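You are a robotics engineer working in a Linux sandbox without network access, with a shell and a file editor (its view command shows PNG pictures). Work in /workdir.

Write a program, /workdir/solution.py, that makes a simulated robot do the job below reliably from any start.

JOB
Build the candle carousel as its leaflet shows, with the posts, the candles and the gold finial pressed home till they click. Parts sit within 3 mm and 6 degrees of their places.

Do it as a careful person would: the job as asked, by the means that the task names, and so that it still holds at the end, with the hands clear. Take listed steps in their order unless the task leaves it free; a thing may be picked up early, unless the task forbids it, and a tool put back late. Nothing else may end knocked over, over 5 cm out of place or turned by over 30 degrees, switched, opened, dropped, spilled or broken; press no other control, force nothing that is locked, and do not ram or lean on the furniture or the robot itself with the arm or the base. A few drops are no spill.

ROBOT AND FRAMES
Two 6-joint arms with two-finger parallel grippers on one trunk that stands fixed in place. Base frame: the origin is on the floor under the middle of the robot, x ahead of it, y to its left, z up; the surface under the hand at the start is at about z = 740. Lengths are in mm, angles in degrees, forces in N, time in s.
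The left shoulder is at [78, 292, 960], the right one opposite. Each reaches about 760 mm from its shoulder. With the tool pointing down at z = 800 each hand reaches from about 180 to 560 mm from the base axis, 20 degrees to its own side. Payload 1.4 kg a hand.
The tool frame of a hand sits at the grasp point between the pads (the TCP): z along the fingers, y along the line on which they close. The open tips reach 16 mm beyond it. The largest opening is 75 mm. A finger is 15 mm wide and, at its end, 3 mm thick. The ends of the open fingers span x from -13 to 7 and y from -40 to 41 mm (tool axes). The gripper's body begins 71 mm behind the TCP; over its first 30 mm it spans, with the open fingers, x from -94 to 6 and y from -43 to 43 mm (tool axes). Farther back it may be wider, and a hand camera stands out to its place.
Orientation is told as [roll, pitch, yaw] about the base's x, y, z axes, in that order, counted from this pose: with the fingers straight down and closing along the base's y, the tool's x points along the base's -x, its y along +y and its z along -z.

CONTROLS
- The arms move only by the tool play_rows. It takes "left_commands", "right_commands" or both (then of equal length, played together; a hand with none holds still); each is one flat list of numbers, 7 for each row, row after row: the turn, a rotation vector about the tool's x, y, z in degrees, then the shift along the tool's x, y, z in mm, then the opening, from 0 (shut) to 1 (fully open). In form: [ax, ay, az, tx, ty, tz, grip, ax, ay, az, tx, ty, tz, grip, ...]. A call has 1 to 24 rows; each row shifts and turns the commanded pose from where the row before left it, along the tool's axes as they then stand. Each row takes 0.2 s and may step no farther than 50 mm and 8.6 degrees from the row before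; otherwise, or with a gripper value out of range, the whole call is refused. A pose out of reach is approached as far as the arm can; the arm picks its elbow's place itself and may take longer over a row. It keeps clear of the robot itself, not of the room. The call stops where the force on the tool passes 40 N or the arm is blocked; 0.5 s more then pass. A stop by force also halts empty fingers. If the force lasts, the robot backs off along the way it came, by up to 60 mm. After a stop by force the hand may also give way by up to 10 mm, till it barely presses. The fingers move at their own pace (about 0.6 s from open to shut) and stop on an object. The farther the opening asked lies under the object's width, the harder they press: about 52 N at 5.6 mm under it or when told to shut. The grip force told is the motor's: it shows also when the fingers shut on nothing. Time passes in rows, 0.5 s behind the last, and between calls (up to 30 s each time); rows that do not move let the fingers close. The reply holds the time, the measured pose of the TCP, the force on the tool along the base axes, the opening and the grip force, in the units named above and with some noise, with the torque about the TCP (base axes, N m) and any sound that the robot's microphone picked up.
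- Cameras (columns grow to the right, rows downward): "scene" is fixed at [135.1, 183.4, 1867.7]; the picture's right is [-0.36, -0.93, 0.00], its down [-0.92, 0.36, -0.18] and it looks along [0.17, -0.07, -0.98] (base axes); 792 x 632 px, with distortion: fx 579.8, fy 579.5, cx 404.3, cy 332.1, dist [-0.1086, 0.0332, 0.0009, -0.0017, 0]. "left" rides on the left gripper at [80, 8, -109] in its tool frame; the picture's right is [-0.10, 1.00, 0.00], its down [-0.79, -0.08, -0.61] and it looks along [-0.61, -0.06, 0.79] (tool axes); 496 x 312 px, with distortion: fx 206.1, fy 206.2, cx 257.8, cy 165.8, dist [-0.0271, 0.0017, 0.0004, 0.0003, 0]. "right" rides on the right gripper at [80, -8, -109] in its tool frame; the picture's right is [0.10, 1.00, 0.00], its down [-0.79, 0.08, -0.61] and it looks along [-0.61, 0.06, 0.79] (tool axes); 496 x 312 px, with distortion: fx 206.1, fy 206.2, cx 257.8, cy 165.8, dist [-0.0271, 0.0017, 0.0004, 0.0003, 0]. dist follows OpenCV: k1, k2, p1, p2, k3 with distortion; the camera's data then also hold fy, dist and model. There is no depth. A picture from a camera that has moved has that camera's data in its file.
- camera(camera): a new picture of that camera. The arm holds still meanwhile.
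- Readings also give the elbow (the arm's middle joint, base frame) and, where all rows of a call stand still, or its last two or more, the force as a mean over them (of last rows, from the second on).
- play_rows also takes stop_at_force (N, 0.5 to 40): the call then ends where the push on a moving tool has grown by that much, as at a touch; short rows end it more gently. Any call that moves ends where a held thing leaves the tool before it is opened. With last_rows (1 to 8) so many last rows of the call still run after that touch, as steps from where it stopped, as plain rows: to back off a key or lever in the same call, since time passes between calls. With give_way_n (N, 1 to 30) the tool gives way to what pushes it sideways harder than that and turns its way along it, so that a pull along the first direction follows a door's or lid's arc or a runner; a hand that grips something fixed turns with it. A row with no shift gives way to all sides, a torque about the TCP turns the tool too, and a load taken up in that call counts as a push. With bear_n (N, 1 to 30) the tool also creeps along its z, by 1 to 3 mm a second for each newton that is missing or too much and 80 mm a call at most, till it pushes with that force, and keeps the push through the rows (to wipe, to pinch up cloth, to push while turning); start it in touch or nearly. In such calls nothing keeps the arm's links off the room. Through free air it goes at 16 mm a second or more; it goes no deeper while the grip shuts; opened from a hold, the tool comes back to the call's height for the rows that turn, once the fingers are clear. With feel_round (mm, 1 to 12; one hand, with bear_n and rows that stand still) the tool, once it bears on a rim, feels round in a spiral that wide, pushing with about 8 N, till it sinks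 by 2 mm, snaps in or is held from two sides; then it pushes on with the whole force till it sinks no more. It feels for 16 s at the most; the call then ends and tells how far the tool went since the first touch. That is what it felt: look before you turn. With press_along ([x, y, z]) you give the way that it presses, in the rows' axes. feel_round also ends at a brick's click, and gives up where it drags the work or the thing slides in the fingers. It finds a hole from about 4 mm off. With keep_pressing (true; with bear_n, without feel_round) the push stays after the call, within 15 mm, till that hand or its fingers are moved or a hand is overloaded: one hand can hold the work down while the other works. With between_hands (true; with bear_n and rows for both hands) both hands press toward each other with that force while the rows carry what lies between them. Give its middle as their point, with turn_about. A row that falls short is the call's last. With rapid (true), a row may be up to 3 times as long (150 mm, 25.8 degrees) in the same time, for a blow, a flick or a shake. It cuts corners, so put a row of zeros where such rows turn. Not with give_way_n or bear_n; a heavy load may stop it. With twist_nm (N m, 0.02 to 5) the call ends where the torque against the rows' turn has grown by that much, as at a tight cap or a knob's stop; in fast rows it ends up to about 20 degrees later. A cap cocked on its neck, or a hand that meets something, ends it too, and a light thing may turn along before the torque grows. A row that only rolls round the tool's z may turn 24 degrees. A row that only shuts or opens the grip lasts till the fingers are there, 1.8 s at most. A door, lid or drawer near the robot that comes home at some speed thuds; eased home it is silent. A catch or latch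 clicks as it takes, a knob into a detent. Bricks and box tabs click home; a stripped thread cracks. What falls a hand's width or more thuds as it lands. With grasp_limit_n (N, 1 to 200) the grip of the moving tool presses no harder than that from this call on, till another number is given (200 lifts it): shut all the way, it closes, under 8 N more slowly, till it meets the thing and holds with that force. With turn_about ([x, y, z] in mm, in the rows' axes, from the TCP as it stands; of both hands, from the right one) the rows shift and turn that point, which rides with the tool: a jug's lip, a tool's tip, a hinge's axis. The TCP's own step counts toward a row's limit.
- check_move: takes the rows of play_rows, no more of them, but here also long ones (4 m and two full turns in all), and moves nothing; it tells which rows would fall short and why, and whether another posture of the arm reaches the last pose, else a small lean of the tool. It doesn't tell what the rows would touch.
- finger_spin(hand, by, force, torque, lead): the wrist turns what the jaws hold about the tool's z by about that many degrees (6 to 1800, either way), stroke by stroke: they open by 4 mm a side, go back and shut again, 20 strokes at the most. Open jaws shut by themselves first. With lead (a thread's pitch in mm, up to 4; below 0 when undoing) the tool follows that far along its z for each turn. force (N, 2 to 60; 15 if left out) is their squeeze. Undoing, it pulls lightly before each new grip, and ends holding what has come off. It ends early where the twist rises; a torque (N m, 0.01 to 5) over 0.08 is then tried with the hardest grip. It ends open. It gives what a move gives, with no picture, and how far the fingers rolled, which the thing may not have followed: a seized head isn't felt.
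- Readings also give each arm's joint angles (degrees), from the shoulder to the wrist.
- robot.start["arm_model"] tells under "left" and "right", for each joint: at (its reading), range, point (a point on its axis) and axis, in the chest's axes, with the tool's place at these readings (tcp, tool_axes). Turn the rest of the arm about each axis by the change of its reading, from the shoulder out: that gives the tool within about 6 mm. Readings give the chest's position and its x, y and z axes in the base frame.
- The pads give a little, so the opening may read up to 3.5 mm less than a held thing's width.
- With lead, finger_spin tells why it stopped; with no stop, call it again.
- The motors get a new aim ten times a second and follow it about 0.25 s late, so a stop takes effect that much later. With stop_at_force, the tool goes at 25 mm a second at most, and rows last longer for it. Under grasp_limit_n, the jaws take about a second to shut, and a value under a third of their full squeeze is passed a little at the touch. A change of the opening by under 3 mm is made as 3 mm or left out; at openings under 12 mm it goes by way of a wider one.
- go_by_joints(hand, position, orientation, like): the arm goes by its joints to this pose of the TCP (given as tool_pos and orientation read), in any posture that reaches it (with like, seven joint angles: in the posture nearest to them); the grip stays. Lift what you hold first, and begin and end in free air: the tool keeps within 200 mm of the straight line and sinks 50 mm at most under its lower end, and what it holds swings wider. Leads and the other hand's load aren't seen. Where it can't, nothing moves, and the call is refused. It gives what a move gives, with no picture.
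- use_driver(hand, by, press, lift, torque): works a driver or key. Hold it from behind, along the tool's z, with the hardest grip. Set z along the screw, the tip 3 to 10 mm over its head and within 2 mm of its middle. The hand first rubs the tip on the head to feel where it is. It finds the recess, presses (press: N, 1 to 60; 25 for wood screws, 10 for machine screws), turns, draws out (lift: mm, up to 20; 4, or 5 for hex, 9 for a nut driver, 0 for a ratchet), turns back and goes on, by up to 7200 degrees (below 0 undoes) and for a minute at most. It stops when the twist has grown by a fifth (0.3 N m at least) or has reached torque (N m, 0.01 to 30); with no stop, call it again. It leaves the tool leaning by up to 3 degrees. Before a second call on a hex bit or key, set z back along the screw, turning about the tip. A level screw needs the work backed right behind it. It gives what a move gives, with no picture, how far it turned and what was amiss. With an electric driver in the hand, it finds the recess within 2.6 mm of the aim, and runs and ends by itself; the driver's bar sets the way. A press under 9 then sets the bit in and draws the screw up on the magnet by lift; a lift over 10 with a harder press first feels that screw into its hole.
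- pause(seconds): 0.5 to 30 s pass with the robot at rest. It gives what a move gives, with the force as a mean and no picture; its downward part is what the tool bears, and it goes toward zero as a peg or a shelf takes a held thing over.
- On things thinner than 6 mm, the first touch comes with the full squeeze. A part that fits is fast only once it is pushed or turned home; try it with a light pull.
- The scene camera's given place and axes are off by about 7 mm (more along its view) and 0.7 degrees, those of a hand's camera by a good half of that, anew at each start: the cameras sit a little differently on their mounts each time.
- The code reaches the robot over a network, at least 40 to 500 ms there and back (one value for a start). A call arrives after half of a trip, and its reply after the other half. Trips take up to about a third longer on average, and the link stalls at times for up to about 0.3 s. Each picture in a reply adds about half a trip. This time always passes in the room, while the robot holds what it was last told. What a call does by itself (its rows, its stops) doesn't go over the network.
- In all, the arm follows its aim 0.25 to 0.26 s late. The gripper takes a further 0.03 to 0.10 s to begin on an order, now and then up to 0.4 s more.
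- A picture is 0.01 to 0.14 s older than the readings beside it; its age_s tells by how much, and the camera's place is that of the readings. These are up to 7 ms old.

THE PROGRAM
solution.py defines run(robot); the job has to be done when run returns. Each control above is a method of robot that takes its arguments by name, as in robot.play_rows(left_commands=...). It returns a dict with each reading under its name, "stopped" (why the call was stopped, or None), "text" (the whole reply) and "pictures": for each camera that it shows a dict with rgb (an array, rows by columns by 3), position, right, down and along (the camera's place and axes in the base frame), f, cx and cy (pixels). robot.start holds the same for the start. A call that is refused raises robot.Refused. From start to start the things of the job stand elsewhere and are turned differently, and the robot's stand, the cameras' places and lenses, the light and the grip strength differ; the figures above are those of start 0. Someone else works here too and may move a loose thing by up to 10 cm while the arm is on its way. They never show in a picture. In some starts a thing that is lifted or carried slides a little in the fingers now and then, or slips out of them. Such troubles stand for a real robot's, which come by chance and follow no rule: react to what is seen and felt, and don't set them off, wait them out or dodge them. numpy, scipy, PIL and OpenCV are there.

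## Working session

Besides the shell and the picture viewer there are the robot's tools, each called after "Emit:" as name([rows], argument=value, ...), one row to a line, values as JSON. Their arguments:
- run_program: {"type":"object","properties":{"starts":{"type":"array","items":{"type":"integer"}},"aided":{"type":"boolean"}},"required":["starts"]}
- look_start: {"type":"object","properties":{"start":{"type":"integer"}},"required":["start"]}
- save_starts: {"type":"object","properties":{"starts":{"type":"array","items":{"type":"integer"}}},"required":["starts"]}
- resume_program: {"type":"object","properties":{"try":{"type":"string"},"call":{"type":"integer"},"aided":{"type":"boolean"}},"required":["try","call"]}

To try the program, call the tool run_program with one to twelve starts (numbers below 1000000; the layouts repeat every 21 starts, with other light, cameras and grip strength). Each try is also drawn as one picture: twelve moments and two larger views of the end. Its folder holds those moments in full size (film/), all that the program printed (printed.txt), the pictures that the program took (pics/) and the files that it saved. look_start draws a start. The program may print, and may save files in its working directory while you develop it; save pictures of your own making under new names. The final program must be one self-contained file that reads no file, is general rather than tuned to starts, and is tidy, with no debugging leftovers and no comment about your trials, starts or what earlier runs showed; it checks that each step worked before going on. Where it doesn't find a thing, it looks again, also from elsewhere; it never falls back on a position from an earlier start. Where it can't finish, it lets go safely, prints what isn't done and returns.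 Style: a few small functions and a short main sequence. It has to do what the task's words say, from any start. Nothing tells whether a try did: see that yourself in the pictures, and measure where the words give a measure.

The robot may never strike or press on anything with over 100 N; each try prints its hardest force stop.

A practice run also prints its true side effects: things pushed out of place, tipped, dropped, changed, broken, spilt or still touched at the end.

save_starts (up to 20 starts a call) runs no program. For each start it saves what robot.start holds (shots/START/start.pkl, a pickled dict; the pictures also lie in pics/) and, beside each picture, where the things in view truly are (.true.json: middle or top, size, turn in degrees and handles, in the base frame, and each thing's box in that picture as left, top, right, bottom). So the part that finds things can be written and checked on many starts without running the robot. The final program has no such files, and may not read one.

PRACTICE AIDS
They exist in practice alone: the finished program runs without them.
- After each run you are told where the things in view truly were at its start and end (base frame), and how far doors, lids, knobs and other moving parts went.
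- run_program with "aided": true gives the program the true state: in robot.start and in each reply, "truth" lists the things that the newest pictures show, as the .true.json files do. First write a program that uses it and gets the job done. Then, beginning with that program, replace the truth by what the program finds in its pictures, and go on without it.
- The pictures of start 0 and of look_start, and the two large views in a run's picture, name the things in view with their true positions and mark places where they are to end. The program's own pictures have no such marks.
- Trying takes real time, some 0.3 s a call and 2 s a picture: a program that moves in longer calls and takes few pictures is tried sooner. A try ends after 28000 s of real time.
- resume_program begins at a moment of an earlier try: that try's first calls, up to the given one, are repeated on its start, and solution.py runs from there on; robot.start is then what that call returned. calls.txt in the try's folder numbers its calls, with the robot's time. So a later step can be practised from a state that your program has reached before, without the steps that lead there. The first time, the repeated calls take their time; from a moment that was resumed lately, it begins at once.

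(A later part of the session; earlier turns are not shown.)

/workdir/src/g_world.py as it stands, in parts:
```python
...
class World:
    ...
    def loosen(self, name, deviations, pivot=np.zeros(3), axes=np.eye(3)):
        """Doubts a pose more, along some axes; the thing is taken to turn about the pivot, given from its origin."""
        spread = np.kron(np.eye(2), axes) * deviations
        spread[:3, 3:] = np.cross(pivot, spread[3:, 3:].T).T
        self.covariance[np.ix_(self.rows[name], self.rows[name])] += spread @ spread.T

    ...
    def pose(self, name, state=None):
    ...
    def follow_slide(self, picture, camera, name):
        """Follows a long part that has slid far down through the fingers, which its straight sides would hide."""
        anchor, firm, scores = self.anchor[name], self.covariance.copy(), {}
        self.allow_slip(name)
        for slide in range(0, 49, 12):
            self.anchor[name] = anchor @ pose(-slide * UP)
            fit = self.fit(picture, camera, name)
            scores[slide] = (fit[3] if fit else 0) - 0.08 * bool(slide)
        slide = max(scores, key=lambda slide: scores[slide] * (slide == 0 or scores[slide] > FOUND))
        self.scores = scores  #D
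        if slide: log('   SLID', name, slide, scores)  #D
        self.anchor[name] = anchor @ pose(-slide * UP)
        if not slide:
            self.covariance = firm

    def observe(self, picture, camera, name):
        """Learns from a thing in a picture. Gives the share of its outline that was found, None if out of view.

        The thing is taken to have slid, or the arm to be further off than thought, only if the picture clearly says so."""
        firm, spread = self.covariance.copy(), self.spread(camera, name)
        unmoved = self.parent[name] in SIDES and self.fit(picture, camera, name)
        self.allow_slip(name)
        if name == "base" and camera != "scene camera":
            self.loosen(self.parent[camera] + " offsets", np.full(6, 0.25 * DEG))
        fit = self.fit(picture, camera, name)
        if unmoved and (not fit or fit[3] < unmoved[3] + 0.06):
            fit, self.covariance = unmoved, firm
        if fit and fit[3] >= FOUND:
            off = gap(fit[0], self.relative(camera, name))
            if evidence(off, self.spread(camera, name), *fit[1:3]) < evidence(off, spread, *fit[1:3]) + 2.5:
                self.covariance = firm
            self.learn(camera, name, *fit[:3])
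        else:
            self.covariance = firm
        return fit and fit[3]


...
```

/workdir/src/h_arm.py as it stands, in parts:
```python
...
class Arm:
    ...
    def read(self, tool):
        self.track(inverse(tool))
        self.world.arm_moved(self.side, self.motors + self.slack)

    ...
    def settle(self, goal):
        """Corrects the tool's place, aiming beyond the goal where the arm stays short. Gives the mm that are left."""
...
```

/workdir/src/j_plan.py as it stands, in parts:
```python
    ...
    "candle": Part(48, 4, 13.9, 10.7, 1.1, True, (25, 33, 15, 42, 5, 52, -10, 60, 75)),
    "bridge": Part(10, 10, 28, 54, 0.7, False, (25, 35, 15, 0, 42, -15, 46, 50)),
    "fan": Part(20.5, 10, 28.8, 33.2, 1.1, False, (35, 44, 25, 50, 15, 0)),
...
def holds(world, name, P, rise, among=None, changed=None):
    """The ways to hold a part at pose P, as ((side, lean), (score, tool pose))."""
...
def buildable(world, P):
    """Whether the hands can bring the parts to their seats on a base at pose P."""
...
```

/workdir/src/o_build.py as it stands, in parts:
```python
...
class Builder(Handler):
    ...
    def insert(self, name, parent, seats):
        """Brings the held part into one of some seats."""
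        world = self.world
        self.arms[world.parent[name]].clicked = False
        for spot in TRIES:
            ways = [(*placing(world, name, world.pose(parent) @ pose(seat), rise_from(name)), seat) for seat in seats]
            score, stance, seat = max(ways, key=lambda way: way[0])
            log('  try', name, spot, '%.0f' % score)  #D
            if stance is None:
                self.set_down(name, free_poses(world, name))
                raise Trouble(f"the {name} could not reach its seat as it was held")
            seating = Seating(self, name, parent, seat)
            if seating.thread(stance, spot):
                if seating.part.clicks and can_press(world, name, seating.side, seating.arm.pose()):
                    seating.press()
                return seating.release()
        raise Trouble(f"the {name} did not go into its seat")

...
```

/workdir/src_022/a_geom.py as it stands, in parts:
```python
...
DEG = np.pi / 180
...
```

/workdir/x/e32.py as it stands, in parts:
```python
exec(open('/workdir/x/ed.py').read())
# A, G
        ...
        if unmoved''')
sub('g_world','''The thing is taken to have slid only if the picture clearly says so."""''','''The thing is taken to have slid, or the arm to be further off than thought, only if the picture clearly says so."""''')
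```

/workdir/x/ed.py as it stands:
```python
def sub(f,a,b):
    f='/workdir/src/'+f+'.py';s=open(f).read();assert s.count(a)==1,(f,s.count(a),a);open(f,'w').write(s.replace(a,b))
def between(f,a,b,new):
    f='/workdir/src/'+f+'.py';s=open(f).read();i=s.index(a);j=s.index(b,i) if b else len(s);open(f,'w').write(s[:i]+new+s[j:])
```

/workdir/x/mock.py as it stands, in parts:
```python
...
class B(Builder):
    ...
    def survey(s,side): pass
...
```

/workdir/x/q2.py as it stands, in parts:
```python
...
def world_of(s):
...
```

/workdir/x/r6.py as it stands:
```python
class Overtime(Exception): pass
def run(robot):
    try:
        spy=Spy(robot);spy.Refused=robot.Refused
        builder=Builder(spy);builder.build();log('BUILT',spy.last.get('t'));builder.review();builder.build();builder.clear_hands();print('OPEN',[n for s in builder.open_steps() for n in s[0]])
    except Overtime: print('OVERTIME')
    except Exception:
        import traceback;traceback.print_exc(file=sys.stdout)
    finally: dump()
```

```bash
cd /workdir && cat > x/e33.py <<'EOF'
exec(open('/workdir/x/ed.py').read())
sub('g_world','''        if name == "base" and camera != "scene camera":
            self.loosen(self.parent[camera] + " offsets", np.full(6, 0.25 * DEG))
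''','')
sub('g_world','''The thing is taken to have slid, or the arm to be further off than thought, only if the picture clearly says so."""''','''The thing is taken to have slid only if the picture clearly says so."""''')
sub('g_world','''        self.scores = scores  #D
''','')
sub('o_build','''        world = self.world
        seat = min(np.array(seats, float)''','''        world = self.world
        self.survey("scene")
        seat = min(np.array(seats, float)''')
EOF
python3 x/e33.py; (timeout 570 python3 x/mock.py 0 1 2 3 4 5 6 7 8 9 10 > /tmp/m0.txt 2>&1 & timeout 570 python3 x/mock.py 11 12 13 14 15 16 17 18 19 20 > /tmp/m1.txt 2>&1; wait); cat /tmp/m0.txt /tmp/m1.txt | sed -E 's/\.[0-9]{4,}//g; s/np.float64//; s/  +/ /g' | cut -c1-230
```

```text
0 22s cpu 610s sim ok spin -114 l 12|finial 101 r 100|finial regrip l 25
1 20s cpu 582s sim ok finial 102 l 84|finial regrip l 25
2 21s cpu 530s sim ok finial 106 l 70|finial regrip l 25
3 23s cpu 609s sim ok spin -151 r 16|finial 105 l 56|finial regrip l 25
4 22s cpu 601s sim ok spin 155 l 15|finial 78 l 56|finial regrip r 35
5 22s cpu 608s sim ok finial 103 l 62|finial regrip r 25
6 22s cpu 540s sim ok spin 120 r 13|finial 102 r 84|finial regrip r 25
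7 25s cpu 627s sim ok spin -62 l 7|finial None|relay ((100), 'l', 115) [360. -6.08 749.27] [-0. -0.99 0.1 ]|finial 105 l 84|finial regrip l 25
8 23s cpu 559s sim ok move base [ 0. 0. 0. 0. 0. 22.]|spin 147 l 16|relay ((105), 'l', 15) [400. 400. 740.] [0. 0. 1.]|finial 103 l 56|finial regrip l 25
9 21s cpu 570s sim ok finial 103 l 56|finial regrip r 25
10 23s cpu 590s sim ok spin 123 l 13|finial 68 l 84|finial regrip l 25
11 23s cpu 587s sim ok spin 151 l 16|finial 100 l 62|finial regrip l 25
12 24s cpu 570s sim ok spin -107 l 12|finial 66 l 45
13 22s cpu 613s sim ok spin 127 l 14|finial 106 l 84|finial regrip l 35
14 24s cpu 575s sim ok spin -98 l 11|finial 106 l 62|finial regrip l 25
15 22s cpu 562s sim ok move base [-20. 0. 0. 0. 0. 0.]|spin -106 l 12|finial 103 l 70|finial regrip l 35
16 27s cpu 660s sim ok move base [-20. 20. 0. 0. 0. 0.]|move base [-20. 0. 0. 0. 0. 0.]|spin -130 l 14|finial 101 l 70|finial regrip l 35
17 23s cpu 616s sim ok move base [ 0. 0. 0. 0. 0. -22.]|spin -131 r 12|relay ((107), 'l', 25) [360. -40. 740.] [0. 0. 1.]|finial 105 l 56|finial regrip r 35
18 21s cpu 585s sim ok finial 106 l 56|finial regrip l 25
19 24s cpu 570s sim ok move base [ 0. 0. 0. 0. 0. 22.]|finial 99 l 56|finial regrip l 25
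no hand can take the bridge to its seat
no hand can take the bridge to its seat
no hand can take the bridge to its seat
no hand can take the bridge to its seat
no hand can take the bridge to its seat
no hand can take the bridge to its seat
no hand can take the bridge to its seat
no hand can take the bridge to its seat
no hand can take the bridge to its seat
no hand can take the bridge to its seat
no hand can take the bridge to its seat
no hand can take the bridge to its seat
20 30s cpu 454s sim OPEN spin -80 l 9|TROUBLE no hand can take the bridge to its seat|TROUBLE no hand can take the bridge to its seat|TROUBLE no hand can take the bridge to its seat|TROUBLE no hand can take the bridge to its seat|
```

```bash
cd /workdir && cat > x/t11.py <<'EOF'
exec(open('/workdir/x/q2.py').read().split("if __name__")[0])
def log(*a): pass
for s in map(int,sys.argv[1:]):
    W=world_of(s);P=W.pose('base');goal=P@pose([0,0,150]);ch={'turntable':P@pose([0,0,25.5])}
    print(s,P[:2,3],'%.0f'%(np.arctan2(P[1,0],P[0,0])/DEG),buildable(W,P),'seat',{k[0][0]+str(k[1]):round(v[0]) for k,v in holds(W,'bridge',goal,76,None,ch)},'pick',{k[0][0]+str(k[1]):round(v[0]) for k,v in holds(W,'bridge',W.pose('bridge'),64) if k[1]>40})
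EOF
python3 x/t11.py $(seq 0 20)
```

```text
0 [457. 194.] -178 True seat {'l25': 69, 'l35': 69, 'l15': 62, 'l42': 69, 'l46': 69, 'l50': 69} pick {'l42': 55, 'l46': 56, 'r42': 68, 'r46': 68}
1 [507. 104.] -86 True seat {'l42': 55, 'l46': 60, 'l50': 63} pick {'r42': 67, 'r46': 66}
2 [489.  36.] -93 True seat {'l46': 55, 'l50': 62, 'r46': 63, 'r50': 66} pick {'l42': 68, 'l46': 68, 'r42': 65, 'r46': 58}
3 [451.  -2.] -87 True seat {'l35': 64, 'l42': 66, 'l46': 66, 'l50': 65, 'r35': 52, 'r42': 65, 'r46': 65, 'r50': 65} pick {'l42': 44, 'r42': 69, 'r46': 69}
4 [494.  31.] 92 True seat {'l42': 56, 'l46': 65, 'l50': 65, 'r50': 56} pick {'l42': 49, 'r42': 67, 'r46': 66}
5 [457.   0.] 112 True seat {'l35': 68, 'l42': 68, 'l46': 68, 'l50': 68} pick {'r42': 68, 'r46': 67}
6 [465. -50.] -90 True seat {'l42': 54, 'l46': 66, 'l50': 66, 'r35': 58, 'r42': 64, 'r46': 65, 'r50': 64} pick {'l42': 54, 'r42': 64, 'r46': 64}
7 [483.  99.] -96 True seat {'l46': 47, 'l50': 49, 'r50': 64} pick {'l42': 63, 'l46': 63, 'r42': 67, 'r46': 67}
8 [499. 221.] -82 False seat {'l42': 48, 'l46': 49, 'l50': 50} pick {}
9 [465. -50.] -90 True seat {'l42': 54, 'l46': 66, 'l50': 66, 'r35': 58, 'r42': 64, 'r46': 65, 'r50': 64} pick {'r42': 60}
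10 [489.  42.] -104 True seat {'r42': 67, 'r46': 67, 'r50': 67} pick {'l42': 54, 'l46': 52, 'r42': 66, 'r46': 65}
11 [463.  62.] -92 True seat {'l35': 55, 'l42': 61, 'l46': 64, 'l50': 64, 'r42': 57, 'r46': 66, 'r50': 66} pick {'l42': 66, 'l46': 65, 'r42': 68, 'r46': 68}
12 [460. 135.] -83 True seat {'l25': 55, 'l35': 62, 'l42': 64, 'l-15': 50, 'l46': 64, 'l50': 64} pick {'l42': 55, 'l46': 52, 'r42': 65, 'r46': 65}
13 [495.  21.] -72 True seat {'l35': 66, 'l42': 67, 'l46': 67, 'l50': 67} pick {}
14 [456.  72.] 95 True seat {'l25': 54, 'l35': 64, 'l42': 65, 'l46': 65, 'l50': 65, 'r46': 54, 'r50': 65} pick {'r42': 68, 'r46': 68}
15 [530.  78.] -101 False seat {} pick {'r42': 69, 'r46': 68}
16 [540.  27.] 96 False seat {} pick {'l42': 53, 'l46': 67, 'r42': 62, 'r46': 62}
17 [560. -60.] 89 False seat {} pick {'l42': 67, 'l46': 67}
18 [480.  42.] -88 True seat {'l42': 64, 'l46': 65, 'l50': 64, 'r46': 51, 'r50': 65} pick {'l42': 49, 'l46': 48, 'r42': 69, 'r46': 69}
19 [453. 197.] -88 False seat {'l25': 49, 'l35': 51, 'l42': 51, 'l-15': 49, 'l46': 51, 'l50': 50} pick {'l42': 51, 'l46': 45, 'r42': 69, 'r46': 69}
20 [462. 160.] -100 True seat {'r50': 55} pick {'l42': 62, 'l46': 59, 'r42': 67, 'r46': 67}
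```

```bash
cd /workdir && sed -i 's/(25, 35, 15, 0, 42, -15, 46, 50)/(25, 35, 15, 0, 42, -15, 46)/' src/j_plan.py; (timeout 570 python3 x/mock.py 1 2 4 7 8  > /tmp/m0.txt 2>&1 & timeout 570 python3 x/mock.py 15 16 17 19 20 > /tmp/m1.txt 2>&1; wait); cat /tmp/m0.txt /tmp/m1.txt | sed -E 's/\.[0-9]{4,}//g; s/np.float64//; s/  +/ /g' | cut -c1-230; python3 mk.py x/r6.py; rm -rf src_023; cp -r src src_023
```

```text
1 22s cpu 582s sim ok finial 102 l 84|finial regrip l 25
2 22s cpu 530s sim ok finial 106 l 70|finial regrip l 25
4 22s cpu 601s sim ok spin 155 l 15|finial 78 l 56|finial regrip r 35
7 27s cpu 626s sim ok move base [ 0. -20. 0. 0. 0. 0.]|spin -65 l 8|finial None|relay ((102), 'l', 115) [370.15 -50.15 749.27] [ 0.7 -0.7 0.1]|finial 104 r 62|finial regrip l 25
8 23s cpu 559s sim ok move base [ 0. 0. 0. 0. 0. 22.]|spin 147 l 16|relay ((105), 'l', 15) [400. 400. 740.] [0. 0. 1.]|finial 103 l 56|finial regrip l 25
15 30s cpu 634s sim ok move base [-20. 0. 0. 0. 0. -22.]|spin -106 l 12|finial 103 l 70|finial regrip l 35
16 28s cpu 660s sim ok move base [-40. 0. 0. 0. 0. 0.]|spin -130 l 14|relay ((103), 'r', 25) [320. 140. 740.] [0. 0. 1.]|relay (np.float64(109), 'l', 25) [380. 180. 740.] [0. 0. 1.]|finial 101 l 70|finial regrip l 35
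17 23s cpu 616s sim ok move base [ 0. 0. 0. 0. 0. -22.]|spin -131 r 12|relay ((107), 'l', 25) [360. -40. 740.] [0. 0. 1.]|finial 105 l 56|finial regrip r 35
19 23s cpu 570s sim ok move base [ 0. 0. 0. 0. 0. 22.]|finial 99 l 56|finial regrip l 25
20 25s cpu 602s sim ok move base [-20. -20. 0. 0. 0. 0.]|spin -80 l 9|finial 106 r 70|finial regrip l 25
```

Emit:
run_program(starts=[43,25,28,50,37,18,19,41,31,33,27,78], aided=true)

```text
start 43: the program ran to its end; ended at 915 s after 496 calls; force stops 0; side effects: none; picture: runs/023_start43/film.png
truly, at the start (base frame, mm): carousel base middle [507.0, 104.0, 768.0], turned -86.0 degrees; carousel turntable middle [522.0, 398.0, 829.0], turned -73.0 degrees; wooden fir tree middle [304.0, 239.0, 771.0], turned 144.0 degrees; wooden toadstool middle [363.0, 376.0, 763.0], turned -91.0 degrees; wooden toadstool middle [530.0, 300.0, 763.0], turned 96.0 degrees; green bridge middle [295.0, 86.0, 747.0], turned 103.0 degrees; carousel fan wheel middle [337.0, -223.0, 752.0], turned -93.0 degrees; turned post middle [531.0, -162.0, 818.0], turned -75.0 degrees; turned post middle [547.0, -220.0, 818.0], turned -75.0 degrees; red carousel candle middle [458.0, -120.0, 778.0], turned -75.0 degrees; red carousel candle middle [473.0, -178.0, 778.0], turned -75.0 degrees; red carousel candle middle [489.0, -236.0, 778.0], turned -75.0 degrees; red carousel candle middle [516.0, -104.0, 778.0], turned -75.0 degrees; gold finial middle [363.0, 254.0, 751.0], turned 90.0 degrees; drilled storage block middle [502.0, -170.0, 751.0], turned -75.0 degrees
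truly, at the end (base frame, mm): carousel base middle [496.0, 106.0, 768.0], turned -83.0 degrees; carousel turntable middle [496.0, 106.0, 855.0], turned -98.0 degrees; wooden fir tree middle [509.0, 76.0, 805.0], turned 153.0 degrees; wooden toadstool middle [516.0, 133.0, 797.0], turned 129.0 degrees; wooden toadstool middle [464.0, 111.0, 797.0], turned 79.0 degrees; green bridge middle [496.0, 105.0, 897.0], turned 97.0 degrees; carousel fan wheel middle [495.0, 106.0, 923.0], turned -99.0 degrees; turned post middle [487.0, 183.0, 833.0], turned -55.0 degrees; turned post middle [504.0, 28.0, 833.0], turned -46.0 degrees; red carousel candle middle [427.0, 156.0, 793.0], turned -43.0 degrees; red carousel candle middle [441.0, 41.0, 793.0], turned -5.0 degrees; red carousel candle middle [551.0, 171.0, 793.0], turned -114.0 degrees; gold finial middle [496.0, 106.0, 953.0], turned 159.0 degrees
OPEN []

start 25: the program ran to its end; ended at 902 s after 454 calls; force stops 0; side effects: none; picture: runs/023_start25/film.png
truly, at the start (base frame, mm): carousel base middle [494.0, 31.0, 768.0], turned 92.0 degrees; carousel turntable middle [520.0, 276.0, 829.0], turned 113.0 degrees; wooden fir tree middle [386.0, 446.0, 771.0], turned -102.0 degrees; wooden toadstool middle [264.0, 272.0, 763.0], turned -86.0 degrees; wooden toadstool middle [383.0, 285.0, 763.0], turned -166.0 degrees; green bridge middle [324.0, 111.0, 747.0], turned 101.0 degrees; carousel fan wheel middle [321.0, -298.0, 752.0], turned -132.0 degrees; turned post middle [557.0, -189.0, 818.0], turned -96.0 degrees; turned post middle [551.0, -249.0, 818.0], turned -96.0 degrees; red carousel candle middle [503.0, -124.0, 778.0], turned -96.0 degrees; red carousel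 candle middle [497.0, -183.0, 778.0], turned -96.0 degrees; red carousel candle middle [491.0, -243.0, 778.0], turned -96.0 degrees; red carousel candle middle [563.0, -130.0, 778.0], turned -96.0 degrees; gold finial middle [248.0, 364.0, 751.0], turned -29.0 degrees; drilled storage block middle [527.0, -186.0, 751.0], turned -96.0 degrees; carousel leaflet middle [738.0, -29.0, 873.0], turned -86.0 degrees
truly, at the end (base frame, mm): carousel base middle [494.0, 31.0, 768.0], turned 92.0 degrees; carousel turntable middle [494.0, 31.0, 855.0], turned -134.0 degrees; wooden fir tree middle [471.0, 54.0, 805.0], turned -162.0 degrees; wooden toadstool middle [486.0, -1.0, 797.0], turned -87.0 degrees; green bridge middle [495.0, 32.0, 897.0], turned 92.0 degrees; carousel fan wheel middle [494.0, 31.0, 923.0], turned -109.0 degrees; turned post middle [497.0, -47.0, 833.0], turned -76.0 degrees; turned post middle [491.0, 109.0, 833.0], turned -75.0 degrees; red carousel candle middle [554.0, 91.0, 793.0], turned -157.0 degrees; red carousel candle middle [434.0, -29.0, 793.0], turned -47.0 degrees; red carousel candle middle [558.0, -24.0, 793.0], turned -77.0 degrees; red carousel candle middle [430.0, 87.0, 793.0], turned -67.0 degrees; gold finial middle [494.0, 31.0, 953.0], turned 104.0 degrees
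the left hand did not arrive
OPEN []

start 28: the program ran to its end; ended at 897 s after 439 calls; force stops 0; side effects: none; picture: runs/023_start28/film.png
truly, at the start (base frame, mm): carousel base middle [483.0, 99.0, 768.0], turned -96.0 degrees; carousel turntable middle [451.0, 312.0, 829.0], turned 166.0 degrees; wooden fir tree middle [313.0, 406.0, 771.0], turned -97.0 degrees; wooden toadstool middle [416.0, 431.0, 763.0], turned 121.0 degrees; wooden toadstool middle [593.0, 378.0, 763.0], turned -158.0 degrees; green bridge middle [299.0, 229.0, 747.0], turned 103.0 degrees; carousel fan wheel middle [357.0, -118.0, 752.0], turned 76.0 degrees; turned post middle [585.0, -159.0, 818.0], turned -95.0 degrees; turned post middle [580.0, -219.0, 818.0], turned -95.0 degrees; red carousel candle middle [531.0, -94.0, 778.0], turned -95.0 degrees; red carousel candle middle [526.0, -154.0, 778.0], turned -95.0 degrees; red carousel candle middle [520.0, -214.0, 778.0], turned -95.0 degrees; red carousel candle middle [591.0, -100.0, 778.0], turned -95.0 degrees; gold finial middle [630.0, 273.0, 751.0], turned -157.0 degrees; drilled storage block middle [556.0, -157.0, 751.0], turned -95.0 degrees
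truly, at the end (base frame, mm): carousel base middle [466.0, 81.0, 768.0], turned -92.0 degrees; carousel turntable middle [467.0, 82.0, 855.0], turned 77.0 degrees; wooden fir tree middle [445.0, 58.0, 805.0], turned -55.0 degrees; wooden toadstool middle [457.0, 113.0, 797.0], turned 20.0 degrees; wooden toadstool middle [499.0, 74.0, 797.0], turned 32.0 degrees; green bridge middle [467.0, 81.0, 897.0], turned 88.0 degrees; carousel fan wheel middle [466.0, 82.0, 923.0], turned 117.0 degrees; turned post middle [464.0, 3.0, 833.0], turned -83.0 degrees; turned post middle [469.0, 159.0, 833.0], turned -84.0 degrees; red carousel candle middle [530.0, 137.0, 793.0], turned -157.0 degrees; red carousel candle middle [406.0, 141.0, 793.0], turned -75.0 degrees; red carousel candle middle [402.0, 25.0, 793.0], turned -57.0 degrees; gold finial middle [467.0, 82.0, 953.0], turned 175.0 degrees
the left hand has no free way
OPEN []

start 50: the program ran to its end; ended at 883 s after 490 calls; force stops 0; side effects: none; picture: runs/023_start50/film.png
truly, at the start (base frame, mm): carousel base middle [499.0, 221.0, 768.0], turned -82.0 degrees; carousel turntable middle [538.0, 420.0, 829.0], turned 12.0 degrees; wooden fir tree middle [420.0, 427.0, 771.0], turned 120.0 degrees; wooden toadstool middle [344.0, 188.0, 763.0], turned 28.0 degrees; wooden toadstool middle [431.0, 526.0, 763.0], turned 151.0 degrees; green bridge middle [307.0, 52.0, 747.0], turned 0.0 degrees; carousel fan wheel middle [315.0, -88.0, 752.0], turned -121.0 degrees; turned post middle [546.0, -44.0, 818.0], turned -105.0 degrees; turned post middle [530.0, -102.0, 818.0], turned -105.0 degrees; red carousel candle middle [504.0, 29.0, 778.0], turned -105.0 degrees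; red carousel candle middle [488.0, -28.0, 778.0], turned -105.0 degrees; red carousel candle middle [473.0, -86.0, 778.0], turned -105.0 degrees; red carousel candle middle [562.0, 14.0, 778.0], turned -105.0 degrees; gold finial middle [278.0, 382.0, 751.0], turned 92.0 degrees; drilled storage block middle [517.0, -36.0, 751.0], turned -105.0 degrees
truly, at the end (base frame, mm): carousel base middle [499.0, 221.0, 768.0], turned -82.0 degrees; carousel turntable middle [499.0, 221.0, 855.0], turned 143.0 degrees; wooden fir tree middle [467.0, 225.0, 805.0], turned 91.0 degrees; wooden toadstool middle [519.0, 247.0, 797.0], turned 178.0 degrees; wooden toadstool middle [512.0, 190.0, 797.0], turned -107.0 degrees; green bridge middle [500.0, 221.0, 897.0], turned -82.0 degrees; carousel fan wheel middle [499.0, 221.0, 923.0], turned -76.0 degrees; turned post middle [511.0, 144.0, 833.0], turned -56.0 degrees; turned post middle [488.0, 298.0, 833.0], turned -65.0 degrees; red carousel candle middle [430.0, 269.0, 793.0], turned -66.0 degrees; red carousel candle middle [569.0, 172.0, 793.0], turned -36.0 degrees; red carousel candle middle [446.0, 154.0, 793.0], turned -85.0 degrees; gold finial middle [499.0, 221.0, 953.0], turned 163.0 degrees
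the base is not where it was
OPEN []

start 37: the program ran to its end; ended at 1060 s after 482 calls; force stops 0; side effects: none; picture: runs/023_start37/film.png
truly, at the start (base frame, mm): carousel base middle [540.0, 27.0, 768.0], turned 96.0 degrees; carousel turntable middle [490.0, 220.0, 829.0], turned 96.0 degrees; wooden fir tree middle [351.0, 268.0, 771.0], turned 29.0 degrees; wooden toadstool middle [556.0, 340.0, 763.0], turned 58.0 degrees; wooden toadstool middle [367.0, 185.0, 763.0], turned -140.0 degrees; green bridge middle [412.0, -222.0, 747.0], turned 87.0 degrees; carousel fan wheel middle [291.0, -260.0, 752.0], turned 76.0 degrees; turned post middle [601.0, -227.0, 818.0], turned -81.0 degrees; turned post middle [611.0, -286.0, 818.0], turned -81.0 degrees; red carousel candle middle [533.0, -177.0, 778.0], turned -81.0 degrees; red carousel candle middle [542.0, -236.0, 778.0], turned -81.0 degrees; red carousel candle middle [552.0, -296.0, 778.0], turned -81.0 degrees; red carousel candle middle [592.0, -168.0, 778.0], turned -81.0 degrees; gold finial middle [277.0, 16.0, 751.0], turned 36.0 degrees
truly, at the end (base frame, mm): carousel base middle [525.0, 28.0, 768.0], turned 97.0 degrees; carousel turntable middle [526.0, 28.0, 855.0], turned -42.0 degrees; wooden fir tree middle [504.0, 3.0, 805.0], turned -2.0 degrees; wooden toadstool middle [558.0, 21.0, 797.0], turned -121.0 degrees; wooden toadstool middle [515.0, 60.0, 797.0], turned 75.0 degrees; green bridge middle [526.0, 27.0, 897.0], turned 97.0 degrees; carousel fan wheel middle [525.0, 28.0, 923.0], turned 118.0 degrees; turned post middle [534.0, -50.0, 833.0], turned -62.0 degrees; turned post middle [517.0, 105.0, 833.0], turned -51.0 degrees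; red carousel candle middle [594.0, -23.0, 793.0], turned -109.0 degrees; red carousel candle middle [470.0, -37.0, 793.0], turned -19.0 degrees; red carousel candle middle [457.0, 78.0, 793.0], turned -38.0 degrees; red carousel candle middle [580.0, 92.0, 793.0], turned -147.0 degrees; gold finial middle [526.0, 28.0, 953.0], turned 149.0 degrees
the turntable is not where it was
the bridge is not where it was
the bridge is not where it was
OPEN []

start 18: the program ran to its end; ended at 1052 s after 479 calls; force stops 0; side effects: none; picture: runs/023_start18/film.png
truly, at the start (base frame, mm): carousel base middle [480.0, 42.0, 768.0], turned -88.0 degrees; carousel turntable middle [531.0, 332.0, 829.0], turned 73.0 degrees; wooden fir tree middle [303.0, 252.0, 771.0], turned -11.0 degrees; wooden toadstool middle [450.0, 191.0, 763.0], turned 15.0 degrees; wooden toadstool middle [364.0, 452.0, 763.0], turned -165.0 degrees; green bridge middle [293.0, 120.0, 747.0], turned 74.0 degrees; carousel fan wheel middle [400.0, -170.0, 752.0], turned -1.0 degrees; turned post middle [630.0, -187.0, 818.0], turned -95.0 degrees; turned post middle [625.0, -247.0, 818.0], turned -95.0 degrees; red carousel candle middle [575.0, -123.0, 778.0], turned -95.0 degrees; red carousel candle middle [570.0, -182.0, 778.0], turned -95.0 degrees; red carousel candle middle [566.0, -242.0, 778.0], turned -95.0 degrees; red carousel candle middle [635.0, -127.0, 778.0], turned -95.0 degrees; gold finial middle [368.0, 210.0, 751.0], turned -144.0 degrees; drilled storage block middle [600.0, -185.0, 751.0], turned -95.0 degrees; carousel leaflet middle [726.0, 158.0, 873.0], turned -88.0 degrees
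truly, at the end (base frame, mm): carousel base middle [480.0, 42.0, 768.0], turned -88.0 degrees; carousel turntable middle [480.0, 42.0, 855.0], turned 40.0 degrees; wooden fir tree middle [502.0, 17.0, 805.0], turned 10.0 degrees; wooden toadstool middle [448.0, 37.0, 797.0], turned -7.0 degrees; wooden toadstool middle [491.0, 73.0, 797.0], turned 56.0 degrees; green bridge middle [480.0, 42.0, 897.0], turned 92.0 degrees; carousel fan wheel middle [480.0, 42.0, 923.0], turned 35.0 degrees; turned post middle [477.0, 120.0, 833.0], turned -75.0 degrees; turned post middle [482.0, -36.0, 833.0], turned -74.0 degrees; red carousel candle middle [540.0, 102.0, 793.0], turned -163.0 degrees; red carousel candle middle [543.0, -14.0, 793.0], turned -74.0 degrees; red carousel candle middle [419.0, -18.0, 793.0], turned -34.0 degrees; red carousel candle middle [416.0, 98.0, 793.0], turned -44.0 degrees; gold finial middle [480.0, 42.0, 953.0], turned 139.0 degrees
the fan slipped out of the fingers
the fan is lost
the fan slipped out of the fingers
the fan is lost
OPEN []

start 19: the program ran to its end; ended at 933 s after 471 calls; force stops 0; side effects: none; picture: runs/023_start19/film.png
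truly, at the start (base frame, mm): carousel base middle [453.0, 197.0, 768.0], turned -88.0 degrees; carousel turntable middle [490.0, 395.0, 829.0], turned 31.0 degrees; wooden fir tree middle [297.0, 225.0, 771.0], turned 42.0 degrees; wooden toadstool middle [384.0, 403.0, 763.0], turned 178.0 degrees; wooden toadstool middle [332.0, 467.0, 763.0], turned -172.0 degrees; green bridge middle [225.0, 70.0, 747.0], turned 81.0 degrees; carousel fan wheel middle [380.0, -181.0, 752.0], turned 167.0 degrees; turned post middle [584.0, -51.0, 818.0], turned -95.0 degrees; turned post middle [580.0, -111.0, 818.0], turned -95.0 degrees; red carousel candle middle [529.0, 13.0, 778.0], turned -95.0 degrees; red carousel candle middle [525.0, -46.0, 778.0], turned -95.0 degrees; red carousel candle middle [520.0, -106.0, 778.0], turned -95.0 degrees; red carousel candle middle [589.0, 9.0, 778.0], turned -95.0 degrees; gold finial middle [227.0, 534.0, 751.0], turned 1.0 degrees; drilled storage block middle [555.0, -49.0, 751.0], turned -95.0 degrees; carousel leaflet middle [718.0, 297.0, 873.0], turned -89.0 degrees
truly, at the end (base frame, mm): carousel base middle [435.0, 176.0, 768.0], turned -79.0 degrees; carousel turntable middle [435.0, 176.0, 855.0], turned 133.0 degrees; wooden fir tree middle [458.0, 198.0, 805.0], turned -174.0 degrees; wooden toadstool middle [442.0, 144.0, 797.0], turned -66.0 degrees; wooden toadstool middle [404.0, 186.0, 797.0], turned 111.0 degrees; green bridge middle [435.0, 176.0, 897.0], turned 101.0 degrees; carousel fan wheel middle [435.0, 176.0, 923.0], turned -176.0 degrees; turned post middle [420.0, 253.0, 833.0], turned -62.0 degrees; turned post middle [449.0, 100.0, 833.0], turned -62.0 degrees; red carousel candle middle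 [506.0, 131.0, 793.0], turned -154.0 degrees; red carousel candle middle [485.0, 245.0, 793.0], turned -61.0 degrees; red carousel candle middle [385.0, 108.0, 793.0], turned -82.0 degrees; red carousel candle middle [363.0, 222.0, 793.0], turned -64.0 degrees; gold finial middle [435.0, 176.0, 953.0], turned 156.0 degrees
the fingers did not get round the bridge
OPEN []

start 41: the program ran to its end; ended at 901 s after 421 calls; force stops 0; side effects: none; picture: runs/023_start41/film.png
truly, at the start (base frame, mm): carousel base middle [462.0, 160.0, 768.0], turned -100.0 degrees; carousel turntable middle [478.0, 396.0, 829.0], turned -161.0 degrees; wooden fir tree middle [339.0, 455.0, 771.0], turned -150.0 degrees; wooden toadstool middle [338.0, 384.0, 763.0], turned -14.0 degrees; wooden toadstool middle [503.0, 532.0, 763.0], turned -152.0 degrees; green bridge middle [279.0, 160.0, 747.0], turned 106.0 degrees; carousel fan wheel middle [294.0, -202.0, 752.0], turned -117.0 degrees; turned post middle [545.0, -104.0, 818.0], turned -93.0 degrees; turned post middle [541.0, -164.0, 818.0], turned -93.0 degrees; red carousel candle middle [488.0, -41.0, 778.0], turned -93.0 degrees; red carousel candle middle [485.0, -101.0, 778.0], turned -93.0 degrees; red carousel candle middle [481.0, -161.0, 778.0], turned -93.0 degrees; red carousel candle middle [548.0, -44.0, 778.0], turned -93.0 degrees; gold finial middle [353.0, -41.0, 751.0], turned 174.0 degrees; drilled storage block middle [515.0, -102.0, 751.0], turned -93.0 degrees; carousel leaflet middle [719.0, 35.0, 873.0], turned -93.0 degrees
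truly, at the end (base frame, mm): carousel base middle [447.0, 139.0, 768.0], turned -99.0 degrees; carousel turntable middle [448.0, 139.0, 855.0], turned 78.0 degrees; wooden fir tree middle [426.0, 114.0, 805.0], turned 171.0 degrees; wooden toadstool middle [480.0, 132.0, 797.0], turned 128.0 degrees; wooden toadstool middle [437.0, 170.0, 797.0], turned 77.0 degrees; green bridge middle [448.0, 139.0, 897.0], turned 81.0 degrees; carousel fan wheel middle [447.0, 139.0, 923.0], turned -57.0 degrees; turned post middle [460.0, 216.0, 833.0], turned -63.0 degrees; turned post middle [435.0, 62.0, 833.0], turned -83.0 degrees; red carousel candle middle [518.0, 186.0, 793.0], turned -82.0 degrees; red carousel candle middle [500.0, 72.0, 793.0], turned -33.0 degrees; red carousel candle middle [377.0, 91.0, 793.0], turned -52.0 degrees; red carousel candle middle [395.0, 206.0, 793.0], turned -74.0 degrees; gold finial middle [448.0, 139.0, 953.0], turned -140.0 degrees
OPEN []

start 31: the program ran to its end; ended at 883 s after 469 calls; force stops 0; side effects: none; picture: runs/023_start31/film.png
truly, at the start (base frame, mm): carousel base middle [489.0, 42.0, 768.0], turned -104.0 degrees; carousel turntable middle [549.0, 316.0, 829.0], turned -85.0 degrees; wooden fir tree middle [276.0, 287.0, 771.0], turned -102.0 degrees; wooden toadstool middle [441.0, 286.0, 763.0], turned -62.0 degrees; wooden toadstool middle [416.0, 223.0, 763.0], turned -4.0 degrees; green bridge middle [290.0, 150.0, 747.0], turned -65.0 degrees; carousel fan wheel middle [441.0, -206.0, 752.0], turned -167.0 degrees; turned post middle [629.0, -200.0, 818.0], turned -93.0 degrees; turned post middle [626.0, -260.0, 818.0], turned -93.0 degrees; red carousel candle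 middle [573.0, -137.0, 778.0], turned -93.0 degrees; red carousel candle middle [569.0, -197.0, 778.0], turned -93.0 degrees; red carousel candle middle [566.0, -257.0, 778.0], turned -93.0 degrees; red carousel candle middle [633.0, -140.0, 778.0], turned -93.0 degrees; gold finial middle [577.0, 216.0, 751.0], turned 51.0 degrees
truly, at the end (base frame, mm): carousel base middle [503.0, 18.0, 768.0], turned -115.0 degrees; carousel turntable middle [503.0, 18.0, 855.0], turned -130.0 degrees; wooden fir tree middle [498.0, -15.0, 805.0], turned -116.0 degrees; wooden toadstool middle [534.0, 29.0, 797.0], turned -173.0 degrees; wooden toadstool middle [478.0, 39.0, 797.0], turned -50.0 degrees; green bridge middle [504.0, 17.0, 897.0], turned -115.0 degrees; carousel fan wheel middle [503.0, 18.0, 923.0], turned -178.0 degrees; turned post middle [536.0, 88.0, 833.0], turned -105.0 degrees; turned post middle [470.0, -53.0, 833.0], turned -75.0 degrees; red carousel candle middle [422.0, -8.0, 793.0], turned -76.0 degrees; red carousel candle middle [472.0, 97.0, 793.0], turned -45.0 degrees; red carousel candle middle [584.0, 44.0, 793.0], turned -46.0 degrees; red carousel candle middle [534.0, -61.0, 793.0], turned -25.0 degrees; gold finial middle [503.0, 18.0, 953.0], turned 149.0 degrees
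the base is not where it was
OPEN []

start 33: the program ran to its end; ended at 1119 s after 469 calls; force stops 0; side effects: none; picture: runs/023_start33/film.png
truly, at the start (base frame, mm): carousel base middle [460.0, 135.0, 768.0], turned -83.0 degrees; carousel turntable middle [555.0, 373.0, 829.0], turned 95.0 degrees; wooden fir tree middle [279.0, 329.0, 771.0], turned -99.0 degrees; wooden toadstool middle [401.0, 458.0, 763.0], turned 164.0 degrees; wooden toadstool middle [343.0, 474.0, 763.0], turned 66.0 degrees; green bridge middle [265.0, 152.0, 747.0], turned -60.0 degrees; carousel fan wheel middle [347.0, -111.0, 752.0], turned -8.0 degrees; turned post middle [592.0, -107.0, 818.0], turned -88.0 degrees; turned post middle [594.0, -167.0, 818.0], turned -88.0 degrees; red carousel candle middle [530.0, -49.0, 778.0], turned -88.0 degrees; red carousel candle middle [532.0, -109.0, 778.0], turned -88.0 degrees; red carousel candle middle [534.0, -169.0, 778.0], turned -88.0 degrees; red carousel candle middle [590.0, -47.0, 778.0], turned -88.0 degrees; gold finial middle [372.0, 298.0, 751.0], turned 80.0 degrees; carousel leaflet middle [746.0, 150.0, 873.0], turned -87.0 degrees
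truly, at the end (base frame, mm): carousel base middle [460.0, 135.0, 768.0], turned -83.0 degrees; carousel turntable middle [460.0, 135.0, 855.0], turned -43.0 degrees; wooden fir tree middle [438.0, 111.0, 805.0], turned -114.0 degrees; wooden toadstool middle [450.0, 166.0, 797.0], turned 44.0 degrees; wooden toadstool middle [492.0, 127.0, 797.0], turned -112.0 degrees; green bridge middle [460.0, 135.0, 897.0], turned -83.0 degrees; carousel fan wheel middle [459.0, 135.0, 923.0], turned 40.0 degrees; turned post middle [450.0, 212.0, 833.0], turned -66.0 degrees; turned post middle [470.0, 58.0, 833.0], turned -68.0 degrees; red carousel candle middle [529.0, 86.0, 793.0], turned -139.0 degrees; red carousel candle middle [514.0, 201.0, 793.0], turned -138.0 degrees; red carousel candle middle [406.0, 69.0, 793.0], turned -37.0 degrees; red carousel candle middle [391.0, 184.0, 793.0], turned -65.0 degrees; gold finial middle [460.0, 135.0, 953.0], turned 155.0 degrees
the bridge slipped out of the fingers
the bridge is lost
OPEN []

start 27: the program ran to its end; ended at 774 s after 415 calls; force stops 0; side effects: none; picture: runs/023_start27/film.png
truly, at the start (base frame, mm): carousel base middle [465.0, -50.0, 768.0], turned -90.0 degrees; carousel turntable middle [476.0, 180.0, 829.0], turned 19.0 degrees; wooden fir tree middle [386.0, -190.0, 771.0], turned -33.0 degrees; wooden toadstool middle [456.0, 292.0, 763.0], turned 147.0 degrees; wooden toadstool middle [629.0, 108.0, 763.0], turned 104.0 degrees; green bridge middle [317.0, -92.0, 747.0], turned 98.0 degrees; carousel fan wheel middle [422.0, -461.0, 752.0], turned 162.0 degrees; turned post middle [614.0, -273.0, 818.0], turned -94.0 degrees; turned post middle [610.0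, -333.0, 818.0], turned -94.0 degrees; red carousel candle middle [559.0, -209.0, 778.0], turned -94.0 degrees; red carousel candle middle [554.0, -269.0, 778.0], turned -94.0 degrees; red carousel candle middle [550.0, -329.0, 778.0], turned -94.0 degrees; red carousel candle middle [618.0, -213.0, 778.0], turned -94.0 degrees; gold finial middle [287.0, 56.0, 751.0], turned 159.0 degrees; drilled storage block middle [584.0, -271.0, 751.0], turned -94.0 degrees
truly, at the end (base frame, mm): carousel base middle [465.0, -50.0, 768.0], turned -90.0 degrees; carousel turntable middle [465.0, -51.0, 855.0], turned 13.0 degrees; wooden fir tree middle [472.0, -82.0, 805.0], turned 15.0 degrees; wooden toadstool middle [434.0, -41.0, 797.0], turned 116.0 degrees; green bridge middle [466.0, -49.0, 897.0], turned 90.0 degrees; carousel fan wheel middle [465.0, -51.0, 923.0], turned -117.0 degrees; turned post middle [465.0, 28.0, 833.0], turned -75.0 degrees; turned post middle [465.0, -128.0, 833.0], turned -63.0 degrees; red carousel candle middle [527.0, -108.0, 793.0], turned -87.0 degrees; red carousel candle middle [527.0, 8.0, 793.0], turned -25.0 degrees; red carousel candle middle [403.0, -108.0, 793.0], turned -21.0 degrees; red carousel candle middle [403.0, 8.0, 793.0], turned -82.0 degrees; gold finial middle [465.0, -51.0, 953.0], turned -148.0 degrees
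OPEN []

start 78: the program ran to its end; ended at 1117 s after 620 calls; force stops 0; side effects: none; picture: runs/023_start78/film.png
truly, at the start (base frame, mm): carousel base middle [530.0, 78.0, 768.0], turned -101.0 degrees; carousel turntable middle [475.0, 316.0, 829.0], turned 86.0 degrees; wooden fir tree middle [301.0, 323.0, 771.0], turned 51.0 degrees; wooden toadstool middle [472.0, 466.0, 763.0], turned 161.0 degrees; wooden toadstool middle [336.0, 249.0, 763.0], turned -119.0 degrees; green bridge middle [318.0, 99.0, 747.0], turned 77.0 degrees; carousel fan wheel middle [364.0, -225.0, 752.0], turned -40.0 degrees; turned post middle [598.0, -190.0, 818.0], turned -106.0 degrees; turned post middle [580.0, -247.0, 818.0], turned -106.0 degrees; red carousel candle middle [557.0, -115.0, 778.0], turned -106.0 degrees; red carousel candle middle [540.0, -173.0, 778.0], turned -106.0 degrees; red carousel candle middle [523.0, -230.0, 778.0], turned -106.0 degrees; red carousel candle middle [615.0, -132.0, 778.0], turned -106.0 degrees; gold finial middle [390.0, 299.0, 751.0], turned 95.0 degrees
truly, at the end (base frame, mm): carousel base middle [521.0, 78.0, 768.0], turned -101.0 degrees; carousel turntable middle [521.0, 78.0, 855.0], turned -47.0 degrees; wooden fir tree middle [497.0, 55.0, 805.0], turned 23.0 degrees; wooden toadstool middle [552.0, 68.0, 797.0], turned -38.0 degrees; wooden toadstool middle [514.0, 109.0, 797.0], turned 99.0 degrees; green bridge middle [521.0, 79.0, 897.0], turned 79.0 degrees; carousel fan wheel middle [521.0, 78.0, 923.0], turned 17.0 degrees; turned post middle [506.0, 1.0, 833.0], turned -108.0 degrees; turned post middle [535.0, 154.0, 833.0], turned -97.0 degrees; red carousel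 candle middle [593.0, 123.0, 793.0], turned -26.0 degrees; red carousel candle middle [449.0, 32.0, 793.0], turned -68.0 degrees; red carousel candle middle [571.0, 9.0, 793.0], turned -37.0 degrees; red carousel candle middle [471.0, 146.0, 793.0], turned -89.0 degrees; gold finial middle [521.0, 78.0, 953.0], turned 143.0 degrees
the fan did not go into its seat
the fan did not go into its seat
OPEN []
```

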